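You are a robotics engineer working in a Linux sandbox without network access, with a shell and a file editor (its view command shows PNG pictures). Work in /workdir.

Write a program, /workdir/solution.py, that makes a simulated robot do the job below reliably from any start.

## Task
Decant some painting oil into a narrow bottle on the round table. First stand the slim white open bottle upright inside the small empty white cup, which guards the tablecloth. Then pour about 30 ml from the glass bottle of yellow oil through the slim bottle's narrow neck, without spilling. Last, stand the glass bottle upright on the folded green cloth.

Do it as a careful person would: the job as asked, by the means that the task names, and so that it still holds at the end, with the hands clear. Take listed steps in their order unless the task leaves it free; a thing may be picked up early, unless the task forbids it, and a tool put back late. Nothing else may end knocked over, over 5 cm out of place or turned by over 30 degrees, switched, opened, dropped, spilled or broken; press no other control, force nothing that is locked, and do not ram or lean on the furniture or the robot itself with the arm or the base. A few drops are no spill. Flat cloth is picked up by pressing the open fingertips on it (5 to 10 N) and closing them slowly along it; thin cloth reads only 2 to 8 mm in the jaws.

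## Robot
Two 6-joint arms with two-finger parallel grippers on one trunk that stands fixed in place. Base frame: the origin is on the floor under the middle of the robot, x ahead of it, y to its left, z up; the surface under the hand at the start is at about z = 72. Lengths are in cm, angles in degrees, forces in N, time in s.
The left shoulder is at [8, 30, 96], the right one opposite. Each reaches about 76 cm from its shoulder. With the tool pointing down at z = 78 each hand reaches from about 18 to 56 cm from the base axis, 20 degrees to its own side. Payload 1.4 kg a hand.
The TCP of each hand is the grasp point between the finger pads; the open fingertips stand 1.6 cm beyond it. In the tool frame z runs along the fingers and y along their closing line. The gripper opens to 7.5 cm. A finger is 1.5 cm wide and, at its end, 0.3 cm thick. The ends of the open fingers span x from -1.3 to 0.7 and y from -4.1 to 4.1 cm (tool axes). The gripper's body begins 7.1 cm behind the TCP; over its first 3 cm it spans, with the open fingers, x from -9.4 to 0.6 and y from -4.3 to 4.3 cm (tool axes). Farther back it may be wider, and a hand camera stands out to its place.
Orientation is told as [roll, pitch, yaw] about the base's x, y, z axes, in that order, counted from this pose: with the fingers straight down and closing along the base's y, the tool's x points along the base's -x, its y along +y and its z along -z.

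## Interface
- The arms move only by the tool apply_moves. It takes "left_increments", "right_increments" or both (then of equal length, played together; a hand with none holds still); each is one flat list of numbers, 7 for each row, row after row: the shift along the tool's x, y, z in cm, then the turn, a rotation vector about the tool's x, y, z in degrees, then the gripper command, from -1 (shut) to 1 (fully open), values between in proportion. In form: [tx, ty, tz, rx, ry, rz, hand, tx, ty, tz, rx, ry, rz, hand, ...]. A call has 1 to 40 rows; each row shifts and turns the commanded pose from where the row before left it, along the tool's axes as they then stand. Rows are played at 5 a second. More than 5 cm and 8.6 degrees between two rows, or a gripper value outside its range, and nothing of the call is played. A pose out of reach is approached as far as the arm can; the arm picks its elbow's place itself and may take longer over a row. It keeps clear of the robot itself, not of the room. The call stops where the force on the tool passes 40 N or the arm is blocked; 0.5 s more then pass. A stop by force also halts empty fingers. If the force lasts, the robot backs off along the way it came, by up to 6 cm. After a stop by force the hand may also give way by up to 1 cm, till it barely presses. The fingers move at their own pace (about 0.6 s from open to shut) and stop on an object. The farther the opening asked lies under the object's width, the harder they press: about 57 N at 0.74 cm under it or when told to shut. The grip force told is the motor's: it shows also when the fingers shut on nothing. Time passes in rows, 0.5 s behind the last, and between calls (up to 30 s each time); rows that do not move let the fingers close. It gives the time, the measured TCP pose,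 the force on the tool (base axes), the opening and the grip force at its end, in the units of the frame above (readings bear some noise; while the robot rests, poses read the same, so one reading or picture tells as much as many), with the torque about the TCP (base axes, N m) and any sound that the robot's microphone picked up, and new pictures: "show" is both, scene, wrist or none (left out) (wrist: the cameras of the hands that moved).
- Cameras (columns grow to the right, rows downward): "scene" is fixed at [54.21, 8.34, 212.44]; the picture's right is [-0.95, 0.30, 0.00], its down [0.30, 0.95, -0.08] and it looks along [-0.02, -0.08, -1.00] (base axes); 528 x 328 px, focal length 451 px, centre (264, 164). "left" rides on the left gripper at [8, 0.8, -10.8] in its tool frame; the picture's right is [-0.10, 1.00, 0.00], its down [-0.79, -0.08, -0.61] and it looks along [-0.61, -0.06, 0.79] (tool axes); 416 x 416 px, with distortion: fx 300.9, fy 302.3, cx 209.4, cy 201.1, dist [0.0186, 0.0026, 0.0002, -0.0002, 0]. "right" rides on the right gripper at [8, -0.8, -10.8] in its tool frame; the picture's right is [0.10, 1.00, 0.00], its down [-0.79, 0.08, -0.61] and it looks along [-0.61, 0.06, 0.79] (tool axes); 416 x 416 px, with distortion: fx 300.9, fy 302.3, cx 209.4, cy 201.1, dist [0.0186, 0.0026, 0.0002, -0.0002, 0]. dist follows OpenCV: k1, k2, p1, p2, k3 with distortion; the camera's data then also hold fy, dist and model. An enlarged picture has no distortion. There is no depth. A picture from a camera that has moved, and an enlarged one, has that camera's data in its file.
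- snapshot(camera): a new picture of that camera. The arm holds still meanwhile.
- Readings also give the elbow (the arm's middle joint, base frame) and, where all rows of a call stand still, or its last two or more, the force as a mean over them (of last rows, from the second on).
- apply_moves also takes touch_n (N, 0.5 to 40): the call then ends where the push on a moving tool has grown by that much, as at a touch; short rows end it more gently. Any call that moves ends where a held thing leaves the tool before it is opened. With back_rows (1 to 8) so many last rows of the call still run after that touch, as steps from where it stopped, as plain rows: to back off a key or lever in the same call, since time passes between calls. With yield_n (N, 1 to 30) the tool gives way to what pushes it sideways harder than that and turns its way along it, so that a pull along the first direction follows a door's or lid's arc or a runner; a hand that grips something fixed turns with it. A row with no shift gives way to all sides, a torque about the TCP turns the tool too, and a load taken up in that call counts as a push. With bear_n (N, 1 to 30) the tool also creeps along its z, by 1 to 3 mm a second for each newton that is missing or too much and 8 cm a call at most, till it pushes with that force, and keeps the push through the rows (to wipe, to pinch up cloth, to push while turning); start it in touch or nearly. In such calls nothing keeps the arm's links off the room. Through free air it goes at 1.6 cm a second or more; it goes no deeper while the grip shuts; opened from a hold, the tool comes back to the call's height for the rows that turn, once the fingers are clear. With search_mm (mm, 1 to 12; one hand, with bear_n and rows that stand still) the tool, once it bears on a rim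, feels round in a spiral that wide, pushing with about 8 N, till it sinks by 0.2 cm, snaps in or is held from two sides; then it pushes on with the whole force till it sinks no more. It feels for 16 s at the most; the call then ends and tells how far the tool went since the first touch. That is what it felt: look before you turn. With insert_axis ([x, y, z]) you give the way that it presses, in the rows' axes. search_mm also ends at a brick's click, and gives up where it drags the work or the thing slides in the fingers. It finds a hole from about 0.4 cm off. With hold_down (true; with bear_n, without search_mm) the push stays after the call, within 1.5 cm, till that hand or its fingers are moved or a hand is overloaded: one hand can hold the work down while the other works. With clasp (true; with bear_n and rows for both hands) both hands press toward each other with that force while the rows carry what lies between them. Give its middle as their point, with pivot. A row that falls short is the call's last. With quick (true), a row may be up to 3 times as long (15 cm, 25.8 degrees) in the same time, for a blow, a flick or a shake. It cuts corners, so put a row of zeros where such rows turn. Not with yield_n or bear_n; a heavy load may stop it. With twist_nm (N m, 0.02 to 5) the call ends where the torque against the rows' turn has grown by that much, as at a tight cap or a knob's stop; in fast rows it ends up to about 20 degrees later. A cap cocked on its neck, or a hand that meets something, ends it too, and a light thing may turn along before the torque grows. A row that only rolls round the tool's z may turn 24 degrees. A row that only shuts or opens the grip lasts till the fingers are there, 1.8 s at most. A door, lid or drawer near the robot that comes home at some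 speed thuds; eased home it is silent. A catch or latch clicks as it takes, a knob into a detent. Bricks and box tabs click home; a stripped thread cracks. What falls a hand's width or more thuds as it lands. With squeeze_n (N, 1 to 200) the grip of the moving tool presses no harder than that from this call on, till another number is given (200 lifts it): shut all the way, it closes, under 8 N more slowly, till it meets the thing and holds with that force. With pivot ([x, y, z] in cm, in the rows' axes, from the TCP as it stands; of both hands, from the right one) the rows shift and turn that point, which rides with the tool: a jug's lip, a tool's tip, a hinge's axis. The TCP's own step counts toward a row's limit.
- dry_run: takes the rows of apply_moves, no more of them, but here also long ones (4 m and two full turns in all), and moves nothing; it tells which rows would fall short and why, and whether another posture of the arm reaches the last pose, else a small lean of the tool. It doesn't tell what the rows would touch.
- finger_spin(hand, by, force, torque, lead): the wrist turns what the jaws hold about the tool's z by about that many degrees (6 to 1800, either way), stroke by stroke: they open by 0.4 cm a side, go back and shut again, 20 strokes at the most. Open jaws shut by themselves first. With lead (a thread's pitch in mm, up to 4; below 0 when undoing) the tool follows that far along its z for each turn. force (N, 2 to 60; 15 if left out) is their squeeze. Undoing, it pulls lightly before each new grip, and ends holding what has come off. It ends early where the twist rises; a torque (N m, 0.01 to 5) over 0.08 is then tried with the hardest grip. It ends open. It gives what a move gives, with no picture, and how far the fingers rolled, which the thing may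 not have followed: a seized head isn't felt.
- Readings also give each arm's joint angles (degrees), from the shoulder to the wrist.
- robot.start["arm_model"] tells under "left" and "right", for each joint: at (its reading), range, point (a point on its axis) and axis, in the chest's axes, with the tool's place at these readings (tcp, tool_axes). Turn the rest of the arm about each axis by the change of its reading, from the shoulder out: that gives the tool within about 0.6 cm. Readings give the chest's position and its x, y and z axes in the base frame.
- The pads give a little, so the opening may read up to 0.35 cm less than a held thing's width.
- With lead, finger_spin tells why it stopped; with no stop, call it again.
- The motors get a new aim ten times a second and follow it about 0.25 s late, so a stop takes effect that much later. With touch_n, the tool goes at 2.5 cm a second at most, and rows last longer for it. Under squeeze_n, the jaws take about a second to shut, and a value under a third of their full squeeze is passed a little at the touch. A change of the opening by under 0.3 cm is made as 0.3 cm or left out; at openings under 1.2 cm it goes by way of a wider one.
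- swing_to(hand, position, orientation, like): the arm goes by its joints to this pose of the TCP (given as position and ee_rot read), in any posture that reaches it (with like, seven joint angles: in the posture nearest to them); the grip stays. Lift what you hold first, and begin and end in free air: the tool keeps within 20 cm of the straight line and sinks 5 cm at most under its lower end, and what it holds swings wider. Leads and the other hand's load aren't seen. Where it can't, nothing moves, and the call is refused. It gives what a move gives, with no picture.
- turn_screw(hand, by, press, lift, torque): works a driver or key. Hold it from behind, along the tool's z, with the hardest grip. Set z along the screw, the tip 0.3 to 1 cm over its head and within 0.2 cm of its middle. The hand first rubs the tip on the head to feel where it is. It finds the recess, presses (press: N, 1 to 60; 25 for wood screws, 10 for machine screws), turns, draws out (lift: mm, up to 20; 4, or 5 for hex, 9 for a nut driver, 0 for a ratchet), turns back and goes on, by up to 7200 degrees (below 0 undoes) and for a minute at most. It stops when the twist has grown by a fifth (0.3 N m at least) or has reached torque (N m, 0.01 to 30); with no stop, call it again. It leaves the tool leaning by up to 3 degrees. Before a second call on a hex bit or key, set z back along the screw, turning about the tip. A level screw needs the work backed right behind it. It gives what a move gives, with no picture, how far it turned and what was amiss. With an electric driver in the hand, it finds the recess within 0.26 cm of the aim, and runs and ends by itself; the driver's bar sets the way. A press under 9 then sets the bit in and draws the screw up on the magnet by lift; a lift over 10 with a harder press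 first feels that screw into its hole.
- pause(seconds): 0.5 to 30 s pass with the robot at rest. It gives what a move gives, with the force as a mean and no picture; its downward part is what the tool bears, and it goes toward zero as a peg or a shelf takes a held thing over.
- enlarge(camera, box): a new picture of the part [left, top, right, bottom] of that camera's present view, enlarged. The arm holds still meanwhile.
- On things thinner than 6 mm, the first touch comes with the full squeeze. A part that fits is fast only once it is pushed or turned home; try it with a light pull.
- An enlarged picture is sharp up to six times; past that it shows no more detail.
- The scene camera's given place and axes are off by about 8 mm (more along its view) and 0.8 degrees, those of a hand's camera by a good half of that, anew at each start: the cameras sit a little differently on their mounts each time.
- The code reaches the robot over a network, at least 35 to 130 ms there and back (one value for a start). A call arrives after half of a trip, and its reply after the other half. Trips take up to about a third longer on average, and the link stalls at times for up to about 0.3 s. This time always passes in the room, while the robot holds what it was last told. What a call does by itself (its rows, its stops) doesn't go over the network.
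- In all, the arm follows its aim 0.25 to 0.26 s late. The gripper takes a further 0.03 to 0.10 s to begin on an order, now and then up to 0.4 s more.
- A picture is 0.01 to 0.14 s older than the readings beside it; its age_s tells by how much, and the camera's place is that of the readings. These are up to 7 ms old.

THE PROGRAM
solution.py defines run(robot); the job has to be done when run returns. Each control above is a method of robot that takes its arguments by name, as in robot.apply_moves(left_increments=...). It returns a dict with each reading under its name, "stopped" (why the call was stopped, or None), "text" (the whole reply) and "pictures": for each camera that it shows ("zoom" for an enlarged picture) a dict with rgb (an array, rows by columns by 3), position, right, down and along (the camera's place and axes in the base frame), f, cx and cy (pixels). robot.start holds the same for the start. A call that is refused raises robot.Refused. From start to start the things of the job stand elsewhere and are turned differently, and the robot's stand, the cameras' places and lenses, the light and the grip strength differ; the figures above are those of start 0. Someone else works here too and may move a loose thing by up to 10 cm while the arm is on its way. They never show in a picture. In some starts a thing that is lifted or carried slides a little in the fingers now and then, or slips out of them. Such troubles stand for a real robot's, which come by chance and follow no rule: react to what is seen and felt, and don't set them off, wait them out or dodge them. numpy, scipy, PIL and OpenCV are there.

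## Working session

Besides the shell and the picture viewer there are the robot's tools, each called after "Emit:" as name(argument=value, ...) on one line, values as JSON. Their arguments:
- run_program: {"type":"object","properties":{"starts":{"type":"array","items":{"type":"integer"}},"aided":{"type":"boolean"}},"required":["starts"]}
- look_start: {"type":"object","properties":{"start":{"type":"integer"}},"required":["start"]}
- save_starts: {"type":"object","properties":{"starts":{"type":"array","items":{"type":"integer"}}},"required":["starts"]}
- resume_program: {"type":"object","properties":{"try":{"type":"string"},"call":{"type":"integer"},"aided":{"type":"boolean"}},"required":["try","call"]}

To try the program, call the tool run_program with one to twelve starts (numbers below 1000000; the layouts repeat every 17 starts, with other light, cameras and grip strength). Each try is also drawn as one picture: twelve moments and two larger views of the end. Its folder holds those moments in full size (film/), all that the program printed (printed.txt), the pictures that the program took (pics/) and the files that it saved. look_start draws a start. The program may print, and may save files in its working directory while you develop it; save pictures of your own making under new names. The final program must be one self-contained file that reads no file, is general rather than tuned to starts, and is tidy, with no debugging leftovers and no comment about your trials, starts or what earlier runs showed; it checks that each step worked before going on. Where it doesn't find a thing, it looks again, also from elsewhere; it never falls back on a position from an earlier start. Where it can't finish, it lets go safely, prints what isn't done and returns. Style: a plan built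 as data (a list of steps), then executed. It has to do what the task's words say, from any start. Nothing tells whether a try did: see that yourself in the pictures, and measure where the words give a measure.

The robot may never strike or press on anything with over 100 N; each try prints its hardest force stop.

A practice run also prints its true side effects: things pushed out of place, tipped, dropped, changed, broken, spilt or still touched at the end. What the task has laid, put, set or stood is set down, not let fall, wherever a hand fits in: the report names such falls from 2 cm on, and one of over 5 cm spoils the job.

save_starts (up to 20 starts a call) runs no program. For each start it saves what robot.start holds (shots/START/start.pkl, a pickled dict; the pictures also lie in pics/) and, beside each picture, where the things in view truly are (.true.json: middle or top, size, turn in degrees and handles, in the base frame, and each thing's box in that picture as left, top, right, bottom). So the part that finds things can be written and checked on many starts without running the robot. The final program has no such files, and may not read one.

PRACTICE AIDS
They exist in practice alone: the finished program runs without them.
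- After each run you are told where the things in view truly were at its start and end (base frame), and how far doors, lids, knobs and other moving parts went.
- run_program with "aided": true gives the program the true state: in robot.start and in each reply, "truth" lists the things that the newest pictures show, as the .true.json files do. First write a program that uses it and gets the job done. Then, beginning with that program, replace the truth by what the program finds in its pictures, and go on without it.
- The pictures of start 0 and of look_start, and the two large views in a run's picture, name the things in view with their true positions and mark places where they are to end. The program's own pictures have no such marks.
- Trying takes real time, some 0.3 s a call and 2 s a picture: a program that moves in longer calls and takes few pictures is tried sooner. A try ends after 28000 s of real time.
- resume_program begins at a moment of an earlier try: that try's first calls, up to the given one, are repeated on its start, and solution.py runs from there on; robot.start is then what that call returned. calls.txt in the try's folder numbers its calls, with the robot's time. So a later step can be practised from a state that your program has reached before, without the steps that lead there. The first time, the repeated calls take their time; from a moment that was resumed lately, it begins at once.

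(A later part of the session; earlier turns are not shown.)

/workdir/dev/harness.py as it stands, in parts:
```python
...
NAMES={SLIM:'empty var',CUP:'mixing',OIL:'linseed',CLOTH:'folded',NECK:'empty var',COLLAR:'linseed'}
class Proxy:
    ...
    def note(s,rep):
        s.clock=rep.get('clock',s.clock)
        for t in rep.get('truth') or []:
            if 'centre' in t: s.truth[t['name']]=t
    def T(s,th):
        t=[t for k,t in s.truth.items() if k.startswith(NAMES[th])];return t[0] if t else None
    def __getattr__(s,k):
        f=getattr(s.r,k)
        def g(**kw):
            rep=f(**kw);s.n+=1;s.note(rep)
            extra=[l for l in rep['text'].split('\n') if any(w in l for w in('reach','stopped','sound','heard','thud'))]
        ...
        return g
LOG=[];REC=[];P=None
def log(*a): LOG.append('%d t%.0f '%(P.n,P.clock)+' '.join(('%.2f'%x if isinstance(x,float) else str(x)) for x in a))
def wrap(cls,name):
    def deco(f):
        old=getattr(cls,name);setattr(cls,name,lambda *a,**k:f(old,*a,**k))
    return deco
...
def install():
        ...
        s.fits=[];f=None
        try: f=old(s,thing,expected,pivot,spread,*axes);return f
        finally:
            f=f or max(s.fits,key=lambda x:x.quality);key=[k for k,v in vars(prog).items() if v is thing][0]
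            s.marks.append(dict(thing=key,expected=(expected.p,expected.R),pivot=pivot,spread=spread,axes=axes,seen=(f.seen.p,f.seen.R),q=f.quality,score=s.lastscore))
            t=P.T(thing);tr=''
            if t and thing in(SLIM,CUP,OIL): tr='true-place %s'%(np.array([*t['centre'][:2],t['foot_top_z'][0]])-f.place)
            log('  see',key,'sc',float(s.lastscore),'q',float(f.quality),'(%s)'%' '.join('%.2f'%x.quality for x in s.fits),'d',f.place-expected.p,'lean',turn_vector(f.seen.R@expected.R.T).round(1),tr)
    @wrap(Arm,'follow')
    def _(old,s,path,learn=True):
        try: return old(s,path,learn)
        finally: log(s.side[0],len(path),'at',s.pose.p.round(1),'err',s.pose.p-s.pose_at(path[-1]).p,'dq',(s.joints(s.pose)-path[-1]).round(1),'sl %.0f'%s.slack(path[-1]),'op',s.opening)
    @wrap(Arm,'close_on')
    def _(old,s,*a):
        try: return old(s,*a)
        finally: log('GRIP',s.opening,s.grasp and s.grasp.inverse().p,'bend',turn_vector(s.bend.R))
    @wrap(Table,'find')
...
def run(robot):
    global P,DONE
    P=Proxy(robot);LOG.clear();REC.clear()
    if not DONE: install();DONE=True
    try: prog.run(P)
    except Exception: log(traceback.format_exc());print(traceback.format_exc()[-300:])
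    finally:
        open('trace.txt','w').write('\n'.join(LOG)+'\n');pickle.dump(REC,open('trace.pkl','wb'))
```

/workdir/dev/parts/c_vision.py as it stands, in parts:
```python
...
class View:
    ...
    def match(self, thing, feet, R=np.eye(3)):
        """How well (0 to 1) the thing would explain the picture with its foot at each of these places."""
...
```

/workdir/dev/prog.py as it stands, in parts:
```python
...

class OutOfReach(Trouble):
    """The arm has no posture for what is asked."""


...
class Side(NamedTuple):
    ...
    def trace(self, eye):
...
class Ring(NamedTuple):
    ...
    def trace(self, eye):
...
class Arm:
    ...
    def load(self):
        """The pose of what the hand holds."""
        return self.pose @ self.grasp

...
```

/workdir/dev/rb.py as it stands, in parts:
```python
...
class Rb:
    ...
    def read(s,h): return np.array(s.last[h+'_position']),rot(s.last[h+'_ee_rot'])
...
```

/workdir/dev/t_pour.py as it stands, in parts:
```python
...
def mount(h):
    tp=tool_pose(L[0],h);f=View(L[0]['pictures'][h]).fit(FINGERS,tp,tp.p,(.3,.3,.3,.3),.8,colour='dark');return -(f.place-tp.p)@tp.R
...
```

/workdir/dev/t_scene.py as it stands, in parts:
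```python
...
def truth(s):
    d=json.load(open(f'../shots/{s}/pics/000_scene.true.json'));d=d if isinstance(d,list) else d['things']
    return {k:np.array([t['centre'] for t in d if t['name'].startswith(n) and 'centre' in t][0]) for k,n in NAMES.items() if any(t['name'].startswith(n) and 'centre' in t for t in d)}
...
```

View /workdir/dev/m.png

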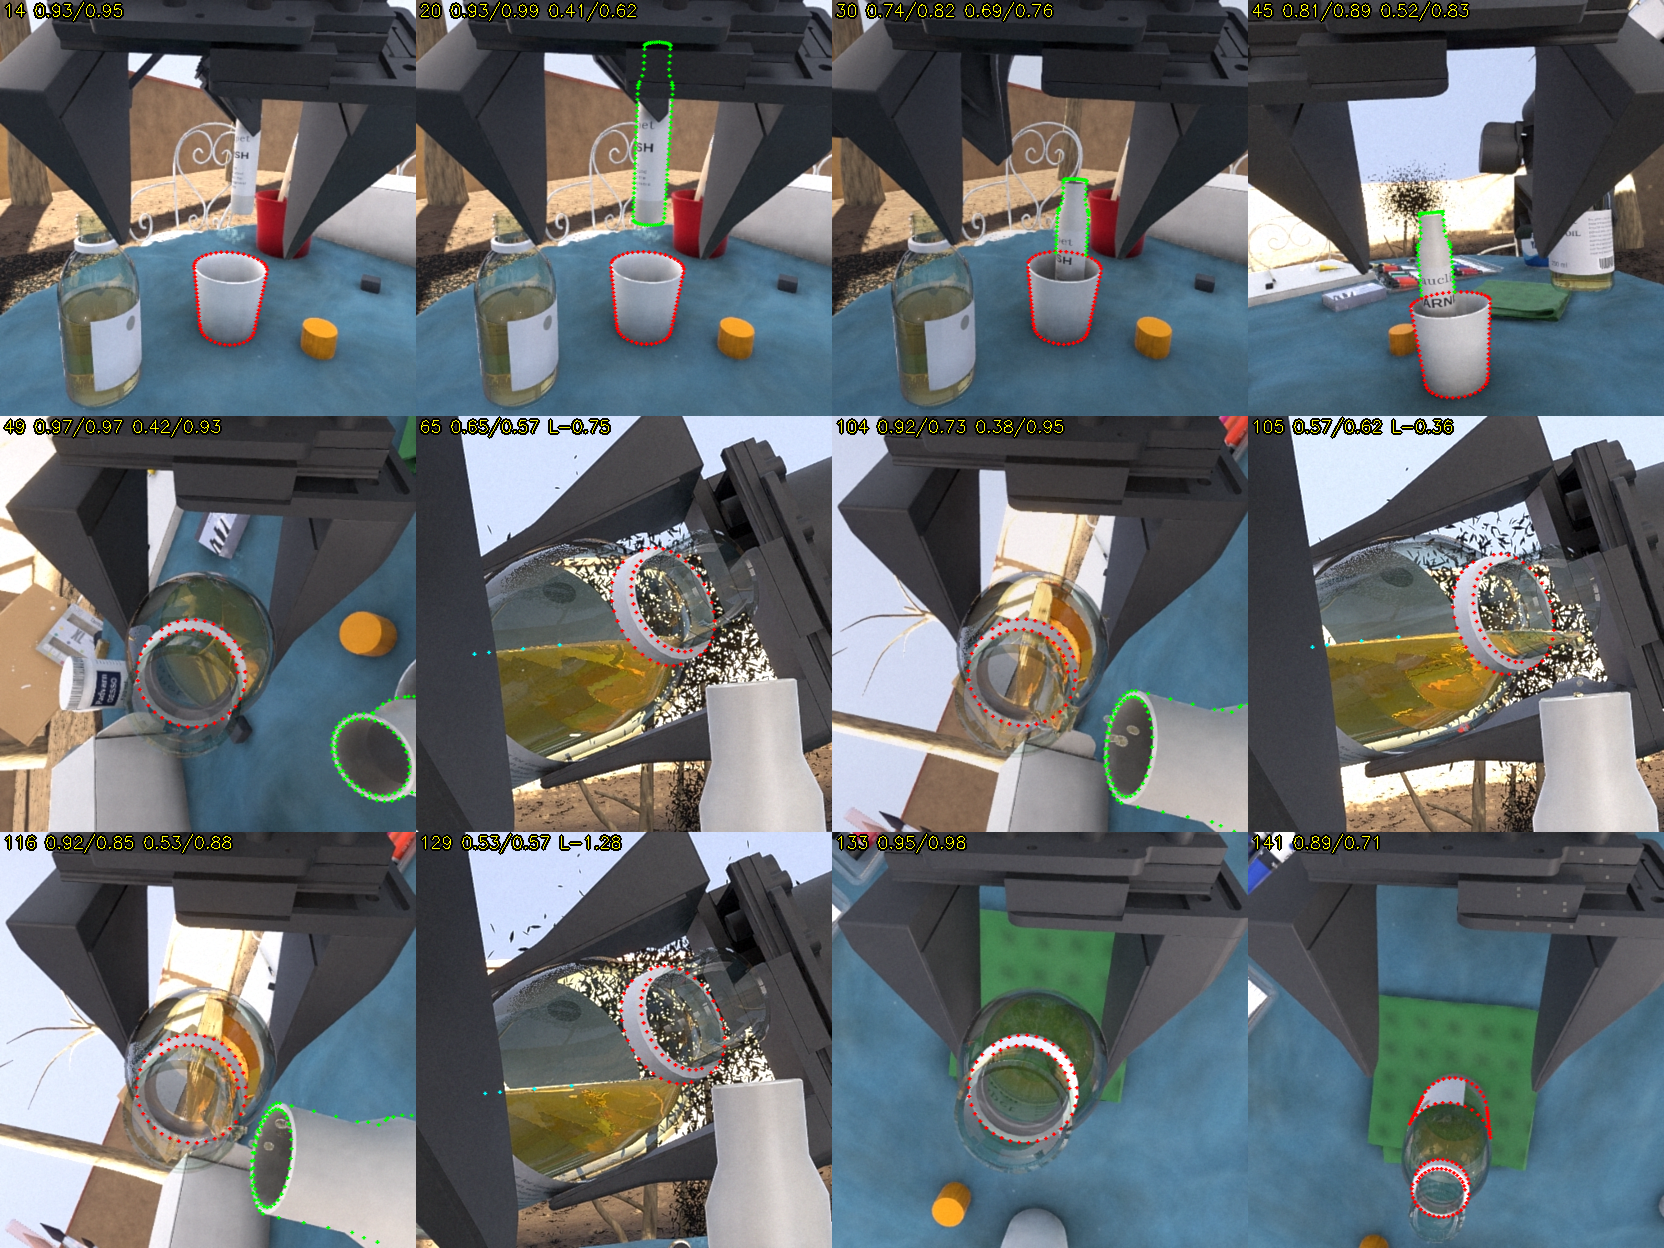

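```bash
cd /workdir/dev; python - <<'E'
p='harness.py';s=open(p).read()
s=s.replace('''            if 'centre' in t: s.truth[t['name']]=t
''','''            if 'centre' in t:
                o=s.truth.get(t['name']);s.truth[t['name']]=t
                held=[a.held for a in ARMS if a.held]
                if o and not any(t['name'].startswith(NAMES[h]) for h in held):
                    d=np.subtract(t['centre'],o['centre'])
                    if np.linalg.norm(d)>0.5 or abs(t.get('tilt',0)-o.get('tilt',0))>3: log('MOVED',t['name'],np.array(o['centre']),'->',np.array(t['centre']),'tilt',t.get('tilt'))
''')
s=s.replace("LOG=[];REC=[];P=None","LOG=[];REC=[];ARMS=[];P=None")
s=s.replace('''    @wrap(Arm,'follow')''','''    @wrap(Arm,'__init__')
    def _(old,s,*a):
        old(s,*a);ARMS.append(s);log('mount',s.side,s.mount.p)
    @wrap(Arm,'follow')''')
s=s.replace("LOG.clear();REC.clear()","LOG.clear();REC.clear();ARMS.clear()")
open(p,'w').write(s)
E
cat > brief.py <<'E'
"""brief.py RUN...: the gist of traces."""
import sys,glob,re
import numpy as np
np.set_printoptions(suppress=True,precision=2,linewidth=200)
def nums(s): return [float(x) for x in re.findall(r'-?\d+\.?\d*',s)]
for run in sys.argv[1:]:
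  for f in sorted(glob.glob(f'/workdir/runs/{run}*/trace.txt')):
    L=open(f).read().split('\n');print('=====',f.split('/')[-2],[l for l in L if re.match(r'\d+ t\d+',l)][-1].split()[:2])
    G=[];A=[];Q={}
    for l in L:
        if any(k in l for k in('MOVED','TEXT','rouble','Error','OutOfReach','!!','GRIP','STANCE')) or ('##' in l and ':' in l): print('  ',l[:190])
        m=re.search(r'see (\w+) sc ([\d.]+) q ([\d.]+)',l)
        if m: Q.setdefault(m[1],[]).append((float(m[3]),float(m[2]),l.split()[0]))
        if 'GAUGE' in l: G.append(l)
        if 'AIM' in l and 'true' in l:
            v=nums(l[l.index('gap'):]);A.append(v[:4]+v[7:11])
    print('   minq',{k:'%.2f@%s sc%.2f'%(min(v)[0],min(v)[2],min(x[1] for x in v)) for k,v in Q.items()})
    if G:
        g=[nums(l[l.index('tilt'):].replace('V0skew',''))for l in G]
        print('   gauge',' '.join('%.0f:%.0f'%(x[0],x[3]) for x in g),'|',G[-1][G[-1].index('full/'):])
        A=np.array(A);run_=np.array([x[2] for x in g[:len(A)]])>0.1
        if run_.any():
            a=A[:len(run_)][run_];print('   true gap mean',a[:,4:7].mean(0),'min',a[:,4:7].min(0),'max',a[:,4:7].max(0),'true-own',(a[:,4:8]-a[:,:4]).mean(0))
E
python brief.py 014
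```

```text
===== 014_start15 ['143', 't215']
   11 t29 GRIP 2.90 [-0.11  0.07 10.72] bend [ 1.81  1.57 -0.86]
   41 t98 GRIP 5.74 [ 0.03 -0.08  7.22] bend [ 1.98 -0.47  1.5 ]
   46 t106 STANCE 160 10 52 watch [-9.79 25.46 -0.14]
   minq {'SLIM': '0.58@18 sc0.41', 'CUP': '0.82@30 sc0.74', 'NECK': '0.76@30 sc0.23', 'OIL': '0.64@37 sc0.57', 'COLLAR': '0.56@117 sc0.53'}
   gauge 52:164 57:165 62:167 67:170 72:170 75:171 77:169 79:169 81:169 81:166 81:165 81:162 81:158 82:159 81:157 82:154 82:156 82:152 82:154 82:152 82:151 83:151 82:148 83:147 83:147 83:144 75:144 | full/skew 157.89 2.25 poured 27.7
   true gap mean [-0.1  -0.16  1.31] min [-0.37 -0.31  0.78] max [ 0.16 -0.04  1.58] true-own [ 0.17 -0.16  0.12  0.58]
```

Emit:
run_program(starts=[0,1,2,3,4,5], aided=true)

```text
start 0: the program crashed; ended at 0 s after 0 calls; force stops 0; side effects: none; picture: runs/015_start0/film.png
truly, at the start (base frame, cm): empty varnish bottle middle [68.7, 18.0, 79.5], turned -38.0 degrees; mixing cup top [59.4, 11.3, 72.4], turned -166.0 degrees; linseed oil bottle middle [46.6, 9.3, 79.1], turned 124.0 degrees; folded cleaning cloth middle [54.2, -10.3, 73.0], turned -43.0 degrees; water tub middle [50.3, -41.3, 78.2], turned -153.0 degrees; mixing cup middle [59.4, 11.3, 75.5], turned -166.0 degrees; paint tube middle [65.2, -30.9, 72.7], turned 130.0 degrees; paint tube middle [66.8, -32.6, 72.7], turned 130.0 degrees; white bottle cap middle [33.9, 1.4, 73.1], turned -135.0 degrees; tube cap middle [68.8, -27.8, 73.1], turned 130.0 degrees; paint tube middle [68.4, -34.3, 72.7], turned 130.0 degrees; narrow white paintbrush middle [72.8, 28.8, 79.2], turned -157.0 degrees; tube cap middle [70.4, -29.6, 73.1], turned 130.0 degrees; paint tube middle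 [69.7, -36.3, 72.7], turned 130.0 degrees; tube cap middle [72.0, -31.3, 73.1], turned 130.0 degrees; red brush pot middle [73.8, 30.3, 77.0], turned -135.0 degrees
truly, at the end (base frame, cm): empty varnish bottle middle [68.7, 18.0, 79.5], turned -38.0 degrees; mixing cup top [59.4, 11.3, 72.4], turned -166.0 degrees; linseed oil bottle middle [46.6, 9.3, 79.1], turned 124.0 degrees; folded cleaning cloth middle [54.2, -10.3, 73.0], turned -43.0 degrees; water tub middle [50.3, -41.3, 78.2], turned -153.0 degrees; mixing cup middle [59.4, 11.3, 75.5], turned -166.0 degrees; paint tube middle [65.2, -30.9, 72.7], turned 130.0 degrees; paint tube middle [66.8, -32.6, 72.7], turned 130.0 degrees; white bottle cap middle [33.9, 1.4, 73.1], turned -135.0 degrees; tube cap middle [68.8, -27.8, 73.1], turned 130.0 degrees; paint tube middle [68.4, -34.3, 72.7], turned 130.0 degrees; narrow white paintbrush middle [72.8, 28.8, 79.2], turned -157.0 degrees; tube cap middle [70.4, -29.6, 73.1], turned 130.0 degrees; paint tube middle [69.7, -36.3, 72.7], turned 130.0 degrees; tube cap middle [72.0, -31.3, 73.1], turned 130.0 degrees; red brush pot middle [73.8, 30.3, 77.0], turned -135.0 degrees
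Traceback (most recent call last):
  File "/workdir/dev/harness.py", line 91, in run
    P=Proxy(robot);LOG.clear();REC.clear();ARMS.clear()
  File "/workdir/dev/harness.py", line 11, in __init__
    s.r=r;s.start=r.start;s.Refused=r.Refused;s.truth={};s.n=0;s.clock=0;s.note(r.start)
                                                                         ~~~~~~^^^^^^^^^
  File "/workdir/dev/harness.py", line 20, in note
    if np.linalg.norm(d)>0.5 or abs(t.get('tilt',0)-o.get('tilt',0))>3: log('MOVED',t['name'],np.array(o['centre']),'->',np.array(t['centre']),'tilt',t.get('tilt'))
                                                                        ~~~^^^^^^^^^^^^^^^^^^^^^^^^^^^^^^^^^^^^^^^^^^^^^^^^^^^^^^^^^^^^^^^^^^^^^^^^^^^^^^^^^^^^^^^^^
  File "/workdir/dev/harness.py", line 32, in log
    def log(*a): LOG.append('%d t%.0f '%(P.n,P.clock)+' '.join(('%.2f'%x if isinstance(x,float) else str(x)) for x in a))
                                         ^^^
AttributeError: 'NoneType' object has no attribute 'n'

start 1: the program crashed; ended at 0 s after 0 calls; force stops 0; side effects: none; picture: runs/015_start1/film.png
truly, at the start (base frame, cm): empty varnish bottle middle [61.9, 24.3, 79.5], turned 75.0 degrees; mixing cup top [56.1, 16.1, 72.4], turned 48.0 degrees; linseed oil bottle middle [40.6, -0.8, 79.1], turned -131.0 degrees; folded cleaning cloth middle [53.7, -14.2, 73.0], turned -89.0 degrees; water tub middle [50.3, -41.3, 78.2], turned -153.0 degrees; mixing cup middle [56.1, 16.1, 75.5], turned 48.0 degrees; paint tube middle [65.2, -30.9, 72.7], turned 130.0 degrees; paint tube middle [66.8, -32.6, 72.7], turned 130.0 degrees; tube cap middle [68.8, -27.8, 73.1], turned 130.0 degrees; white bottle cap middle [33.9, 1.4, 73.1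], turned -135.0 degrees; paint tube middle [68.4, -34.3, 72.7], turned 130.0 degrees; narrow white paintbrush middle [72.8, 28.8, 79.2], turned -157.0 degrees; tube cap middle [70.4, -29.6, 73.1], turned 130.0 degrees; paint tube middle [69.7, -36.3, 72.7], turned 130.0 degrees; tube cap middle [72.0, -31.3, 73.1], turned 130.0 degrees; red brush pot middle [73.8, 30.3, 77.0], turned -135.0 degrees
truly, at the end (base frame, cm): empty varnish bottle middle [61.9, 24.3, 79.5], turned 75.0 degrees; mixing cup top [56.1, 16.1, 72.4], turned 48.0 degrees; linseed oil bottle middle [40.6, -0.8, 79.1], turned -131.0 degrees; folded cleaning cloth middle [53.7, -14.2, 73.0], turned -89.0 degrees; water tub middle [50.3, -41.3, 78.2], turned -153.0 degrees; mixing cup middle [56.1, 16.1, 75.5], turned 48.0 degrees; paint tube middle [65.2, -30.9, 72.7], turned 130.0 degrees; paint tube middle [66.8, -32.6, 72.7], turned 130.0 degrees; tube cap middle [68.8, -27.8, 73.1], turned 130.0 degrees; white bottle cap middle [33.9, 1.4, 73.1], turned -135.0 degrees; paint tube middle [68.4, -34.3, 72.7], turned 130.0 degrees; narrow white paintbrush middle [72.8, 28.8, 79.2], turned -157.0 degrees; tube cap middle [70.4, -29.6, 73.1], turned 130.0 degrees; paint tube middle [69.7, -36.3, 72.7], turned 130.0 degrees; tube cap middle [72.0, -31.3, 73.1], turned 130.0 degrees; red brush pot middle [73.8, 30.3, 77.0], turned -135.0 degrees
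Traceback (most recent call last):
  File "/workdir/dev/harness.py", line 91, in run
    P=Proxy(robot);LOG.clear();REC.clear();ARMS.clear()
  File "/workdir/dev/harness.py", line 11, in __init__
    s.r=r;s.start=r.start;s.Refused=r.Refused;s.truth={};s.n=0;s.clock=0;s.note(r.start)
                                                                         ~~~~~~^^^^^^^^^
  File "/workdir/dev/harness.py", line 20, in note
    if np.linalg.norm(d)>0.5 or abs(t.get('tilt',0)-o.get('tilt',0))>3: log('MOVED',t['name'],np.array(o['centre']),'->',np.array(t['centre']),'tilt',t.get('tilt'))
                                                                        ~~~^^^^^^^^^^^^^^^^^^^^^^^^^^^^^^^^^^^^^^^^^^^^^^^^^^^^^^^^^^^^^^^^^^^^^^^^^^^^^^^^^^^^^^^^^
  File "/workdir/dev/harness.py", line 32, in log
    def log(*a): LOG.append('%d t%.0f '%(P.n,P.clock)+' '.join(('%.2f'%x if isinstance(x,float) else str(x)) for x in a))
                                         ^^^
AttributeError: 'NoneType' object has no attribute 'n'

start 2: the program crashed; ended at 0 s after 0 calls; force stops 0; side effects: none; picture: runs/015_start2/film.png
truly, at the start (base frame, cm): empty varnish bottle middle [65.5, 11.4, 79.5], turned -148.0 degrees; mixing cup top [55.9, 3.5, 72.4], turned -154.0 degrees; linseed oil bottle middle [45.0, -7.1, 79.1], turned 20.0 degrees; folded cleaning cloth middle [60.5, -17.3, 73.0], turned 85.0 degrees; water tub middle [50.3, -48.4, 78.2], turned -153.0 degrees; white bottle cap middle [33.9, -5.7, 73.1], turned -135.0 degrees; paint tube middle [65.2, -37.9, 72.7], turned 130.0 degrees; paint tube middle [66.8, -39.7, 72.7], turned 130.0 degrees; tube cap middle [68.8, -34.9, 73.1], turned 130.0 degrees; mixing cup middle [55.9, 3.5, 75.5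], turned -154.0 degrees; paint tube middle [68.4, -41.4, 72.7], turned 130.0 degrees; narrow white paintbrush middle [72.8, 21.7, 79.2], turned -157.0 degrees; tube cap middle [70.4, -36.7, 73.1], turned 130.0 degrees; wide orange flat paintbrush middle [76.0, 28.8, 83.9], turned -107.0 degrees; red brush pot middle [73.8, 23.2, 77.0], turned -135.0 degrees; paint tube middle [69.7, -43.4, 72.7], turned 130.0 degrees
truly, at the end (base frame, cm): empty varnish bottle middle [65.5, 11.4, 79.5], turned -148.0 degrees; mixing cup top [55.9, 3.5, 72.4], turned -154.0 degrees; linseed oil bottle middle [45.0, -7.1, 79.1], turned 20.0 degrees; folded cleaning cloth middle [60.5, -17.3, 73.0], turned 85.0 degrees; water tub middle [50.3, -48.4, 78.2], turned -153.0 degrees; white bottle cap middle [33.9, -5.7, 73.1], turned -135.0 degrees; paint tube middle [65.2, -37.9, 72.7], turned 130.0 degrees; paint tube middle [66.8, -39.7, 72.7], turned 130.0 degrees; tube cap middle [68.8, -34.9, 73.1], turned 130.0 degrees; mixing cup middle [55.9, 3.5, 75.5], turned -154.0 degrees; paint tube middle [68.4, -41.4, 72.7], turned 130.0 degrees; narrow white paintbrush middle [72.8, 21.7, 79.2], turned -157.0 degrees; tube cap middle [70.4, -36.7, 73.1], turned 130.0 degrees; wide orange flat paintbrush middle [76.0, 28.8, 83.9], turned -107.0 degrees; red brush pot middle [73.8, 23.2, 77.0], turned -135.0 degrees; paint tube middle [69.7, -43.4, 72.7], turned 130.0 degrees
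Traceback (most recent call last):
  File "/workdir/dev/harness.py", line 91, in run
    P=Proxy(robot);LOG.clear();REC.clear();ARMS.clear()
  File "/workdir/dev/harness.py", line 11, in __init__
    s.r=r;s.start=r.start;s.Refused=r.Refused;s.truth={};s.n=0;s.clock=0;s.note(r.start)
                                                                         ~~~~~~^^^^^^^^^
  File "/workdir/dev/harness.py", line 20, in note
    if np.linalg.norm(d)>0.5 or abs(t.get('tilt',0)-o.get('tilt',0))>3: log('MOVED',t['name'],np.array(o['centre']),'->',np.array(t['centre']),'tilt',t.get('tilt'))
                                                                        ~~~^^^^^^^^^^^^^^^^^^^^^^^^^^^^^^^^^^^^^^^^^^^^^^^^^^^^^^^^^^^^^^^^^^^^^^^^^^^^^^^^^^^^^^^^^
  File "/workdir/dev/harness.py", line 32, in log
    def log(*a): LOG.append('%d t%.0f '%(P.n,P.clock)+' '.join(('%.2f'%x if isinstance(x,float) else str(x)) for x in a))
                                         ^^^
AttributeError: 'NoneType' object has no attribute 'n'

start 3: the program crashed; ended at 0 s after 0 calls; force stops 0; side effects: none; picture: runs/015_start3/film.png
truly, at the start (base frame, cm): empty varnish bottle middle [70.9, 10.9, 79.5], turned -58.0 degrees; mixing cup top [58.3, 5.4, 72.4], turned -126.0 degrees; linseed oil bottle middle [63.1, -6.2, 79.1], turned -171.0 degrees; folded cleaning cloth middle [50.9, -23.2, 73.0], turned -27.0 degrees; water tub middle [57.4, -48.4, 78.2], turned -153.0 degrees; white bottle cap middle [41.0, -5.7, 73.1], turned -135.0 degrees; mixing cup middle [58.3, 5.4, 75.5], turned -126.0 degrees; paint tube middle [72.3, -37.9, 72.7], turned 130.0 degrees; paint tube middle [73.9, -39.7, 72.7], turned 130.0 degrees; tube cap middle [75.9, -34.9,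 73.1], turned 130.0 degrees; paint tube middle [75.4, -41.4, 72.7], turned 130.0 degrees; tube cap middle [77.5, -36.7, 73.1], turned 130.0 degrees; narrow white paintbrush middle [79.8, 21.7, 79.2], turned -157.0 degrees; paint tube middle [76.8, -43.4, 72.7], turned 130.0 degrees; tube cap middle [79.0, -38.4, 73.1], turned 130.0 degrees; red brush pot middle [80.9, 23.2, 77.0], turned -135.0 degrees
truly, at the end (base frame, cm): empty varnish bottle middle [70.9, 10.9, 79.5], turned -58.0 degrees; mixing cup top [58.3, 5.4, 72.4], turned -126.0 degrees; linseed oil bottle middle [63.1, -6.2, 79.1], turned -171.0 degrees; folded cleaning cloth middle [50.9, -23.2, 73.0], turned -27.0 degrees; water tub middle [57.4, -48.4, 78.2], turned -153.0 degrees; white bottle cap middle [41.0, -5.7, 73.1], turned -135.0 degrees; mixing cup middle [58.3, 5.4, 75.5], turned -126.0 degrees; paint tube middle [72.3, -37.9, 72.7], turned 130.0 degrees; paint tube middle [73.9, -39.7, 72.7], turned 130.0 degrees; tube cap middle [75.9, -34.9, 73.1], turned 130.0 degrees; paint tube middle [75.4, -41.4, 72.7], turned 130.0 degrees; tube cap middle [77.5, -36.7, 73.1], turned 130.0 degrees; narrow white paintbrush middle [79.8, 21.7, 79.2], turned -157.0 degrees; paint tube middle [76.8, -43.4, 72.7], turned 130.0 degrees; tube cap middle [79.0, -38.4, 73.1], turned 130.0 degrees; red brush pot middle [80.9, 23.2, 77.0], turned -135.0 degrees
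Traceback (most recent call last):
  File "/workdir/dev/harness.py", line 91, in run
    P=Proxy(robot);LOG.clear();REC.clear();ARMS.clear()
  File "/workdir/dev/harness.py", line 11, in __init__
    s.r=r;s.start=r.start;s.Refused=r.Refused;s.truth={};s.n=0;s.clock=0;s.note(r.start)
                                                                         ~~~~~~^^^^^^^^^
  File "/workdir/dev/harness.py", line 20, in note
    if np.linalg.norm(d)>0.5 or abs(t.get('tilt',0)-o.get('tilt',0))>3: log('MOVED',t['name'],np.array(o['centre']),'->',np.array(t['centre']),'tilt',t.get('tilt'))
                                                                        ~~~^^^^^^^^^^^^^^^^^^^^^^^^^^^^^^^^^^^^^^^^^^^^^^^^^^^^^^^^^^^^^^^^^^^^^^^^^^^^^^^^^^^^^^^^^
  File "/workdir/dev/harness.py", line 32, in log
    def log(*a): LOG.append('%d t%.0f '%(P.n,P.clock)+' '.join(('%.2f'%x if isinstance(x,float) else str(x)) for x in a))
                                         ^^^
AttributeError: 'NoneType' object has no attribute 'n'

start 4: the program crashed; ended at 0 s after 0 calls; force stops 0; side effects: none; picture: runs/015_start4/film.png
truly, at the start (base frame, cm): empty varnish bottle middle [72.7, 11.5, 79.5], turned 6.0 degrees; mixing cup top [64.6, 1.1, 72.4], turned 15.0 degrees; linseed oil bottle middle [43.8, -13.4, 79.1], turned 117.0 degrees; folded cleaning cloth middle [60.4, -20.9, 73.0], turned -155.0 degrees; water tub middle [57.4, -48.4, 78.2], turned -153.0 degrees; white bottle cap middle [41.0, -5.7, 73.1], turned -135.0 degrees; paint tube middle [72.3, -37.9, 72.7], turned 130.0 degrees; paint tube middle [73.9, -39.7, 72.7], turned 130.0 degrees; tube cap middle [75.9, -34.9, 73.1], turned 130.0 degrees; mixing cup middle [64.6, 1.1, 75.5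], turned 15.0 degrees; paint tube middle [75.4, -41.4, 72.7], turned 130.0 degrees; narrow white paintbrush middle [79.8, 21.7, 79.2], turned -157.0 degrees; paint tube middle [76.8, -43.4, 72.7], turned 130.0 degrees; red brush pot middle [80.9, 23.2, 77.0], turned -135.0 degrees; wide orange flat paintbrush middle [83.1, 28.8, 83.9], turned -107.0 degrees; paint tube middle [78.5, -45.0, 72.7], turned 130.0 degrees
truly, at the end (base frame, cm): empty varnish bottle middle [72.7, 11.5, 79.5], turned 6.0 degrees; mixing cup top [64.6, 1.1, 72.4], turned 15.0 degrees; linseed oil bottle middle [43.8, -13.4, 79.1], turned 117.0 degrees; folded cleaning cloth middle [60.4, -20.9, 73.0], turned -155.0 degrees; water tub middle [57.4, -48.4, 78.2], turned -153.0 degrees; white bottle cap middle [41.0, -5.7, 73.1], turned -135.0 degrees; paint tube middle [72.3, -37.9, 72.7], turned 130.0 degrees; paint tube middle [73.9, -39.7, 72.7], turned 130.0 degrees; tube cap middle [75.9, -34.9, 73.1], turned 130.0 degrees; mixing cup middle [64.6, 1.1, 75.5], turned 15.0 degrees; paint tube middle [75.4, -41.4, 72.7], turned 130.0 degrees; narrow white paintbrush middle [79.8, 21.7, 79.2], turned -157.0 degrees; paint tube middle [76.8, -43.4, 72.7], turned 130.0 degrees; red brush pot middle [80.9, 23.2, 77.0], turned -135.0 degrees; wide orange flat paintbrush middle [83.1, 28.8, 83.9], turned -107.0 degrees; paint tube middle [78.5, -45.0, 72.7], turned 130.0 degrees
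Traceback (most recent call last):
  File "/workdir/dev/harness.py", line 91, in run
    P=Proxy(robot);LOG.clear();REC.clear();ARMS.clear()
  File "/workdir/dev/harness.py", line 11, in __init__
    s.r=r;s.start=r.start;s.Refused=r.Refused;s.truth={};s.n=0;s.clock=0;s.note(r.start)
                                                                         ~~~~~~^^^^^^^^^
  File "/workdir/dev/harness.py", line 20, in note
    if np.linalg.norm(d)>0.5 or abs(t.get('tilt',0)-o.get('tilt',0))>3: log('MOVED',t['name'],np.array(o['centre']),'->',np.array(t['centre']),'tilt',t.get('tilt'))
                                                                        ~~~^^^^^^^^^^^^^^^^^^^^^^^^^^^^^^^^^^^^^^^^^^^^^^^^^^^^^^^^^^^^^^^^^^^^^^^^^^^^^^^^^^^^^^^^^
  File "/workdir/dev/harness.py", line 32, in log
    def log(*a): LOG.append('%d t%.0f '%(P.n,P.clock)+' '.join(('%.2f'%x if isinstance(x,float) else str(x)) for x in a))
                                         ^^^
AttributeError: 'NoneType' object has no attribute 'n'

start 5: the program crashed; ended at 0 s after 0 calls; force stops 0; side effects: none; picture: runs/015_start5/film.png
truly, at the start (base frame, cm): empty varnish bottle middle [68.7, 16.2, 79.5], turned 4.0 degrees; mixing cup top [62.7, 7.6, 72.4], turned 86.0 degrees; linseed oil bottle middle [61.2, -7.3, 79.1], turned -4.0 degrees; folded cleaning cloth middle [47.7, -21.3, 73.0], turned 141.0 degrees; water tub middle [57.4, -48.4, 78.2], turned -153.0 degrees; white bottle cap middle [41.0, -5.7, 73.1], turned -135.0 degrees; mixing cup middle [62.7, 7.6, 75.5], turned 86.0 degrees; paint tube middle [72.3, -37.9, 72.7], turned 130.0 degrees; paint tube middle [73.9, -39.7, 72.7], turned 130.0 degrees; tube cap middle [75.9, -34.9, 73.1], turned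 130.0 degrees; paint tube middle [75.4, -41.4, 72.7], turned 130.0 degrees; tube cap middle [77.5, -36.7, 73.1], turned 130.0 degrees; narrow white paintbrush middle [79.8, 21.7, 79.2], turned -157.0 degrees; paint tube middle [76.8, -43.4, 72.7], turned 130.0 degrees; red brush pot middle [80.9, 23.2, 77.0], turned -135.0 degrees; wide orange flat paintbrush middle [83.1, 28.8, 83.9], turned -107.0 degrees
truly, at the end (base frame, cm): empty varnish bottle middle [68.7, 16.2, 79.5], turned 4.0 degrees; mixing cup top [62.7, 7.6, 72.4], turned 86.0 degrees; linseed oil bottle middle [61.2, -7.3, 79.1], turned -4.0 degrees; folded cleaning cloth middle [47.7, -21.3, 73.0], turned 141.0 degrees; water tub middle [57.4, -48.4, 78.2], turned -153.0 degrees; white bottle cap middle [41.0, -5.7, 73.1], turned -135.0 degrees; mixing cup middle [62.7, 7.6, 75.5], turned 86.0 degrees; paint tube middle [72.3, -37.9, 72.7], turned 130.0 degrees; paint tube middle [73.9, -39.7, 72.7], turned 130.0 degrees; tube cap middle [75.9, -34.9, 73.1], turned 130.0 degrees; paint tube middle [75.4, -41.4, 72.7], turned 130.0 degrees; tube cap middle [77.5, -36.7, 73.1], turned 130.0 degrees; narrow white paintbrush middle [79.8, 21.7, 79.2], turned -157.0 degrees; paint tube middle [76.8, -43.4, 72.7], turned 130.0 degrees; red brush pot middle [80.9, 23.2, 77.0], turned -135.0 degrees; wide orange flat paintbrush middle [83.1, 28.8, 83.9], turned -107.0 degrees
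Traceback (most recent call last):
  File "/workdir/dev/harness.py", line 91, in run
    P=Proxy(robot);LOG.clear();REC.clear();ARMS.clear()
  File "/workdir/dev/harness.py", line 11, in __init__
    s.r=r;s.start=r.start;s.Refused=r.Refused;s.truth={};s.n=0;s.clock=0;s.note(r.start)
                                                                         ~~~~~~^^^^^^^^^
  File "/workdir/dev/harness.py", line 20, in note
    if np.linalg.norm(d)>0.5 or abs(t.get('tilt',0)-o.get('tilt',0))>3: log('MOVED',t['name'],np.array(o['centre']),'->',np.array(t['centre']),'tilt',t.get('tilt'))
                                                                        ~~~^^^^^^^^^^^^^^^^^^^^^^^^^^^^^^^^^^^^^^^^^^^^^^^^^^^^^^^^^^^^^^^^^^^^^^^^^^^^^^^^^^^^^^^^^
  File "/workdir/dev/harness.py", line 32, in log
    def log(*a): LOG.append('%d t%.0f '%(P.n,P.clock)+' '.join(('%.2f'%x if isinstance(x,float) else str(x)) for x in a))
                                         ^^^
AttributeError: 'NoneType' object has no attribute 'n'
```

```bash
cd /workdir/dev; python - <<'E'
import json
j=json.load(open('../shots/0/pics/000_scene.true.json'));j=j if isinstance(j,list) else j['things']
for t in j:
    if t['name'].startswith(('mixing','empty')): print(t)
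p='harness.py';s=open(p).read()
s=s.replace("if 'centre' in t:\n","if 'centre' in t and t['name'].startswith(tuple(NAMES.values())):\n")
s=s.replace("LOG.append('%d t%.0f '%(P.n,P.clock)","LOG.append('%d t%.0f '%((P.n,P.clock) if P else (0,0))")
open(p,'w').write(s)
E
cat > t_harness.py <<'E'
import pickle,json,os,harness
os.chdir('/tmp')
class R:
    start=pickle.load(open('/workdir/shots/0/start.pkl','rb'));Refused=KeyError
    j=json.load(open('/workdir/shots/0/pics/000_scene.true.json'));start['truth']=j if isinstance(j,list) else j['things']
    def snapshot(s,camera): return dict(s.start,text='')
    def apply_moves(s,**k): raise SystemExit(print('reached first move',harness.LOG))
harness.run(R())
E
python t_harness.py
```

```text
{'name': 'empty varnish bottle', 'centre': [68.7, 18.0, 79.5], 'size': [3.0, 3.0, 15.0], 'yaw': -38.0, 'tilt': 0, 'foot_top_z': [72.0, 87.0], 'box': [222, 240, 236, 254]}
{'name': 'mixing cup', 'top': [59.4, 11.3, 72.4], 'size': [4.1, 4.1], 'yaw': -166.0}
{'name': 'mixing cup', 'centre': [59.4, 11.3, 75.5], 'size': [7.4, 7.2, 7.0], 'yaw': -166.0, 'tilt': 0, 'foot_top_z': [72.0, 79.0], 'box': [240, 202, 266, 228]}
find the things
pick up the slim bottle
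reached first move ['0 t0 mount left [ 0.39 -0.51 -0.3 ]', '0 t0 mount right [-0.33  0.52  0.61]', '0 t0 ## find the things', "1 t0 found ('oil bottle', array([45.5,  9.5])) ('cup', array([58.5, 11.5])) ('slim bottle', array([68., 18.])) ('green cloth', array([ 53.5, -10. ]))", '1 t0 ## pick up the slim bottle']
```

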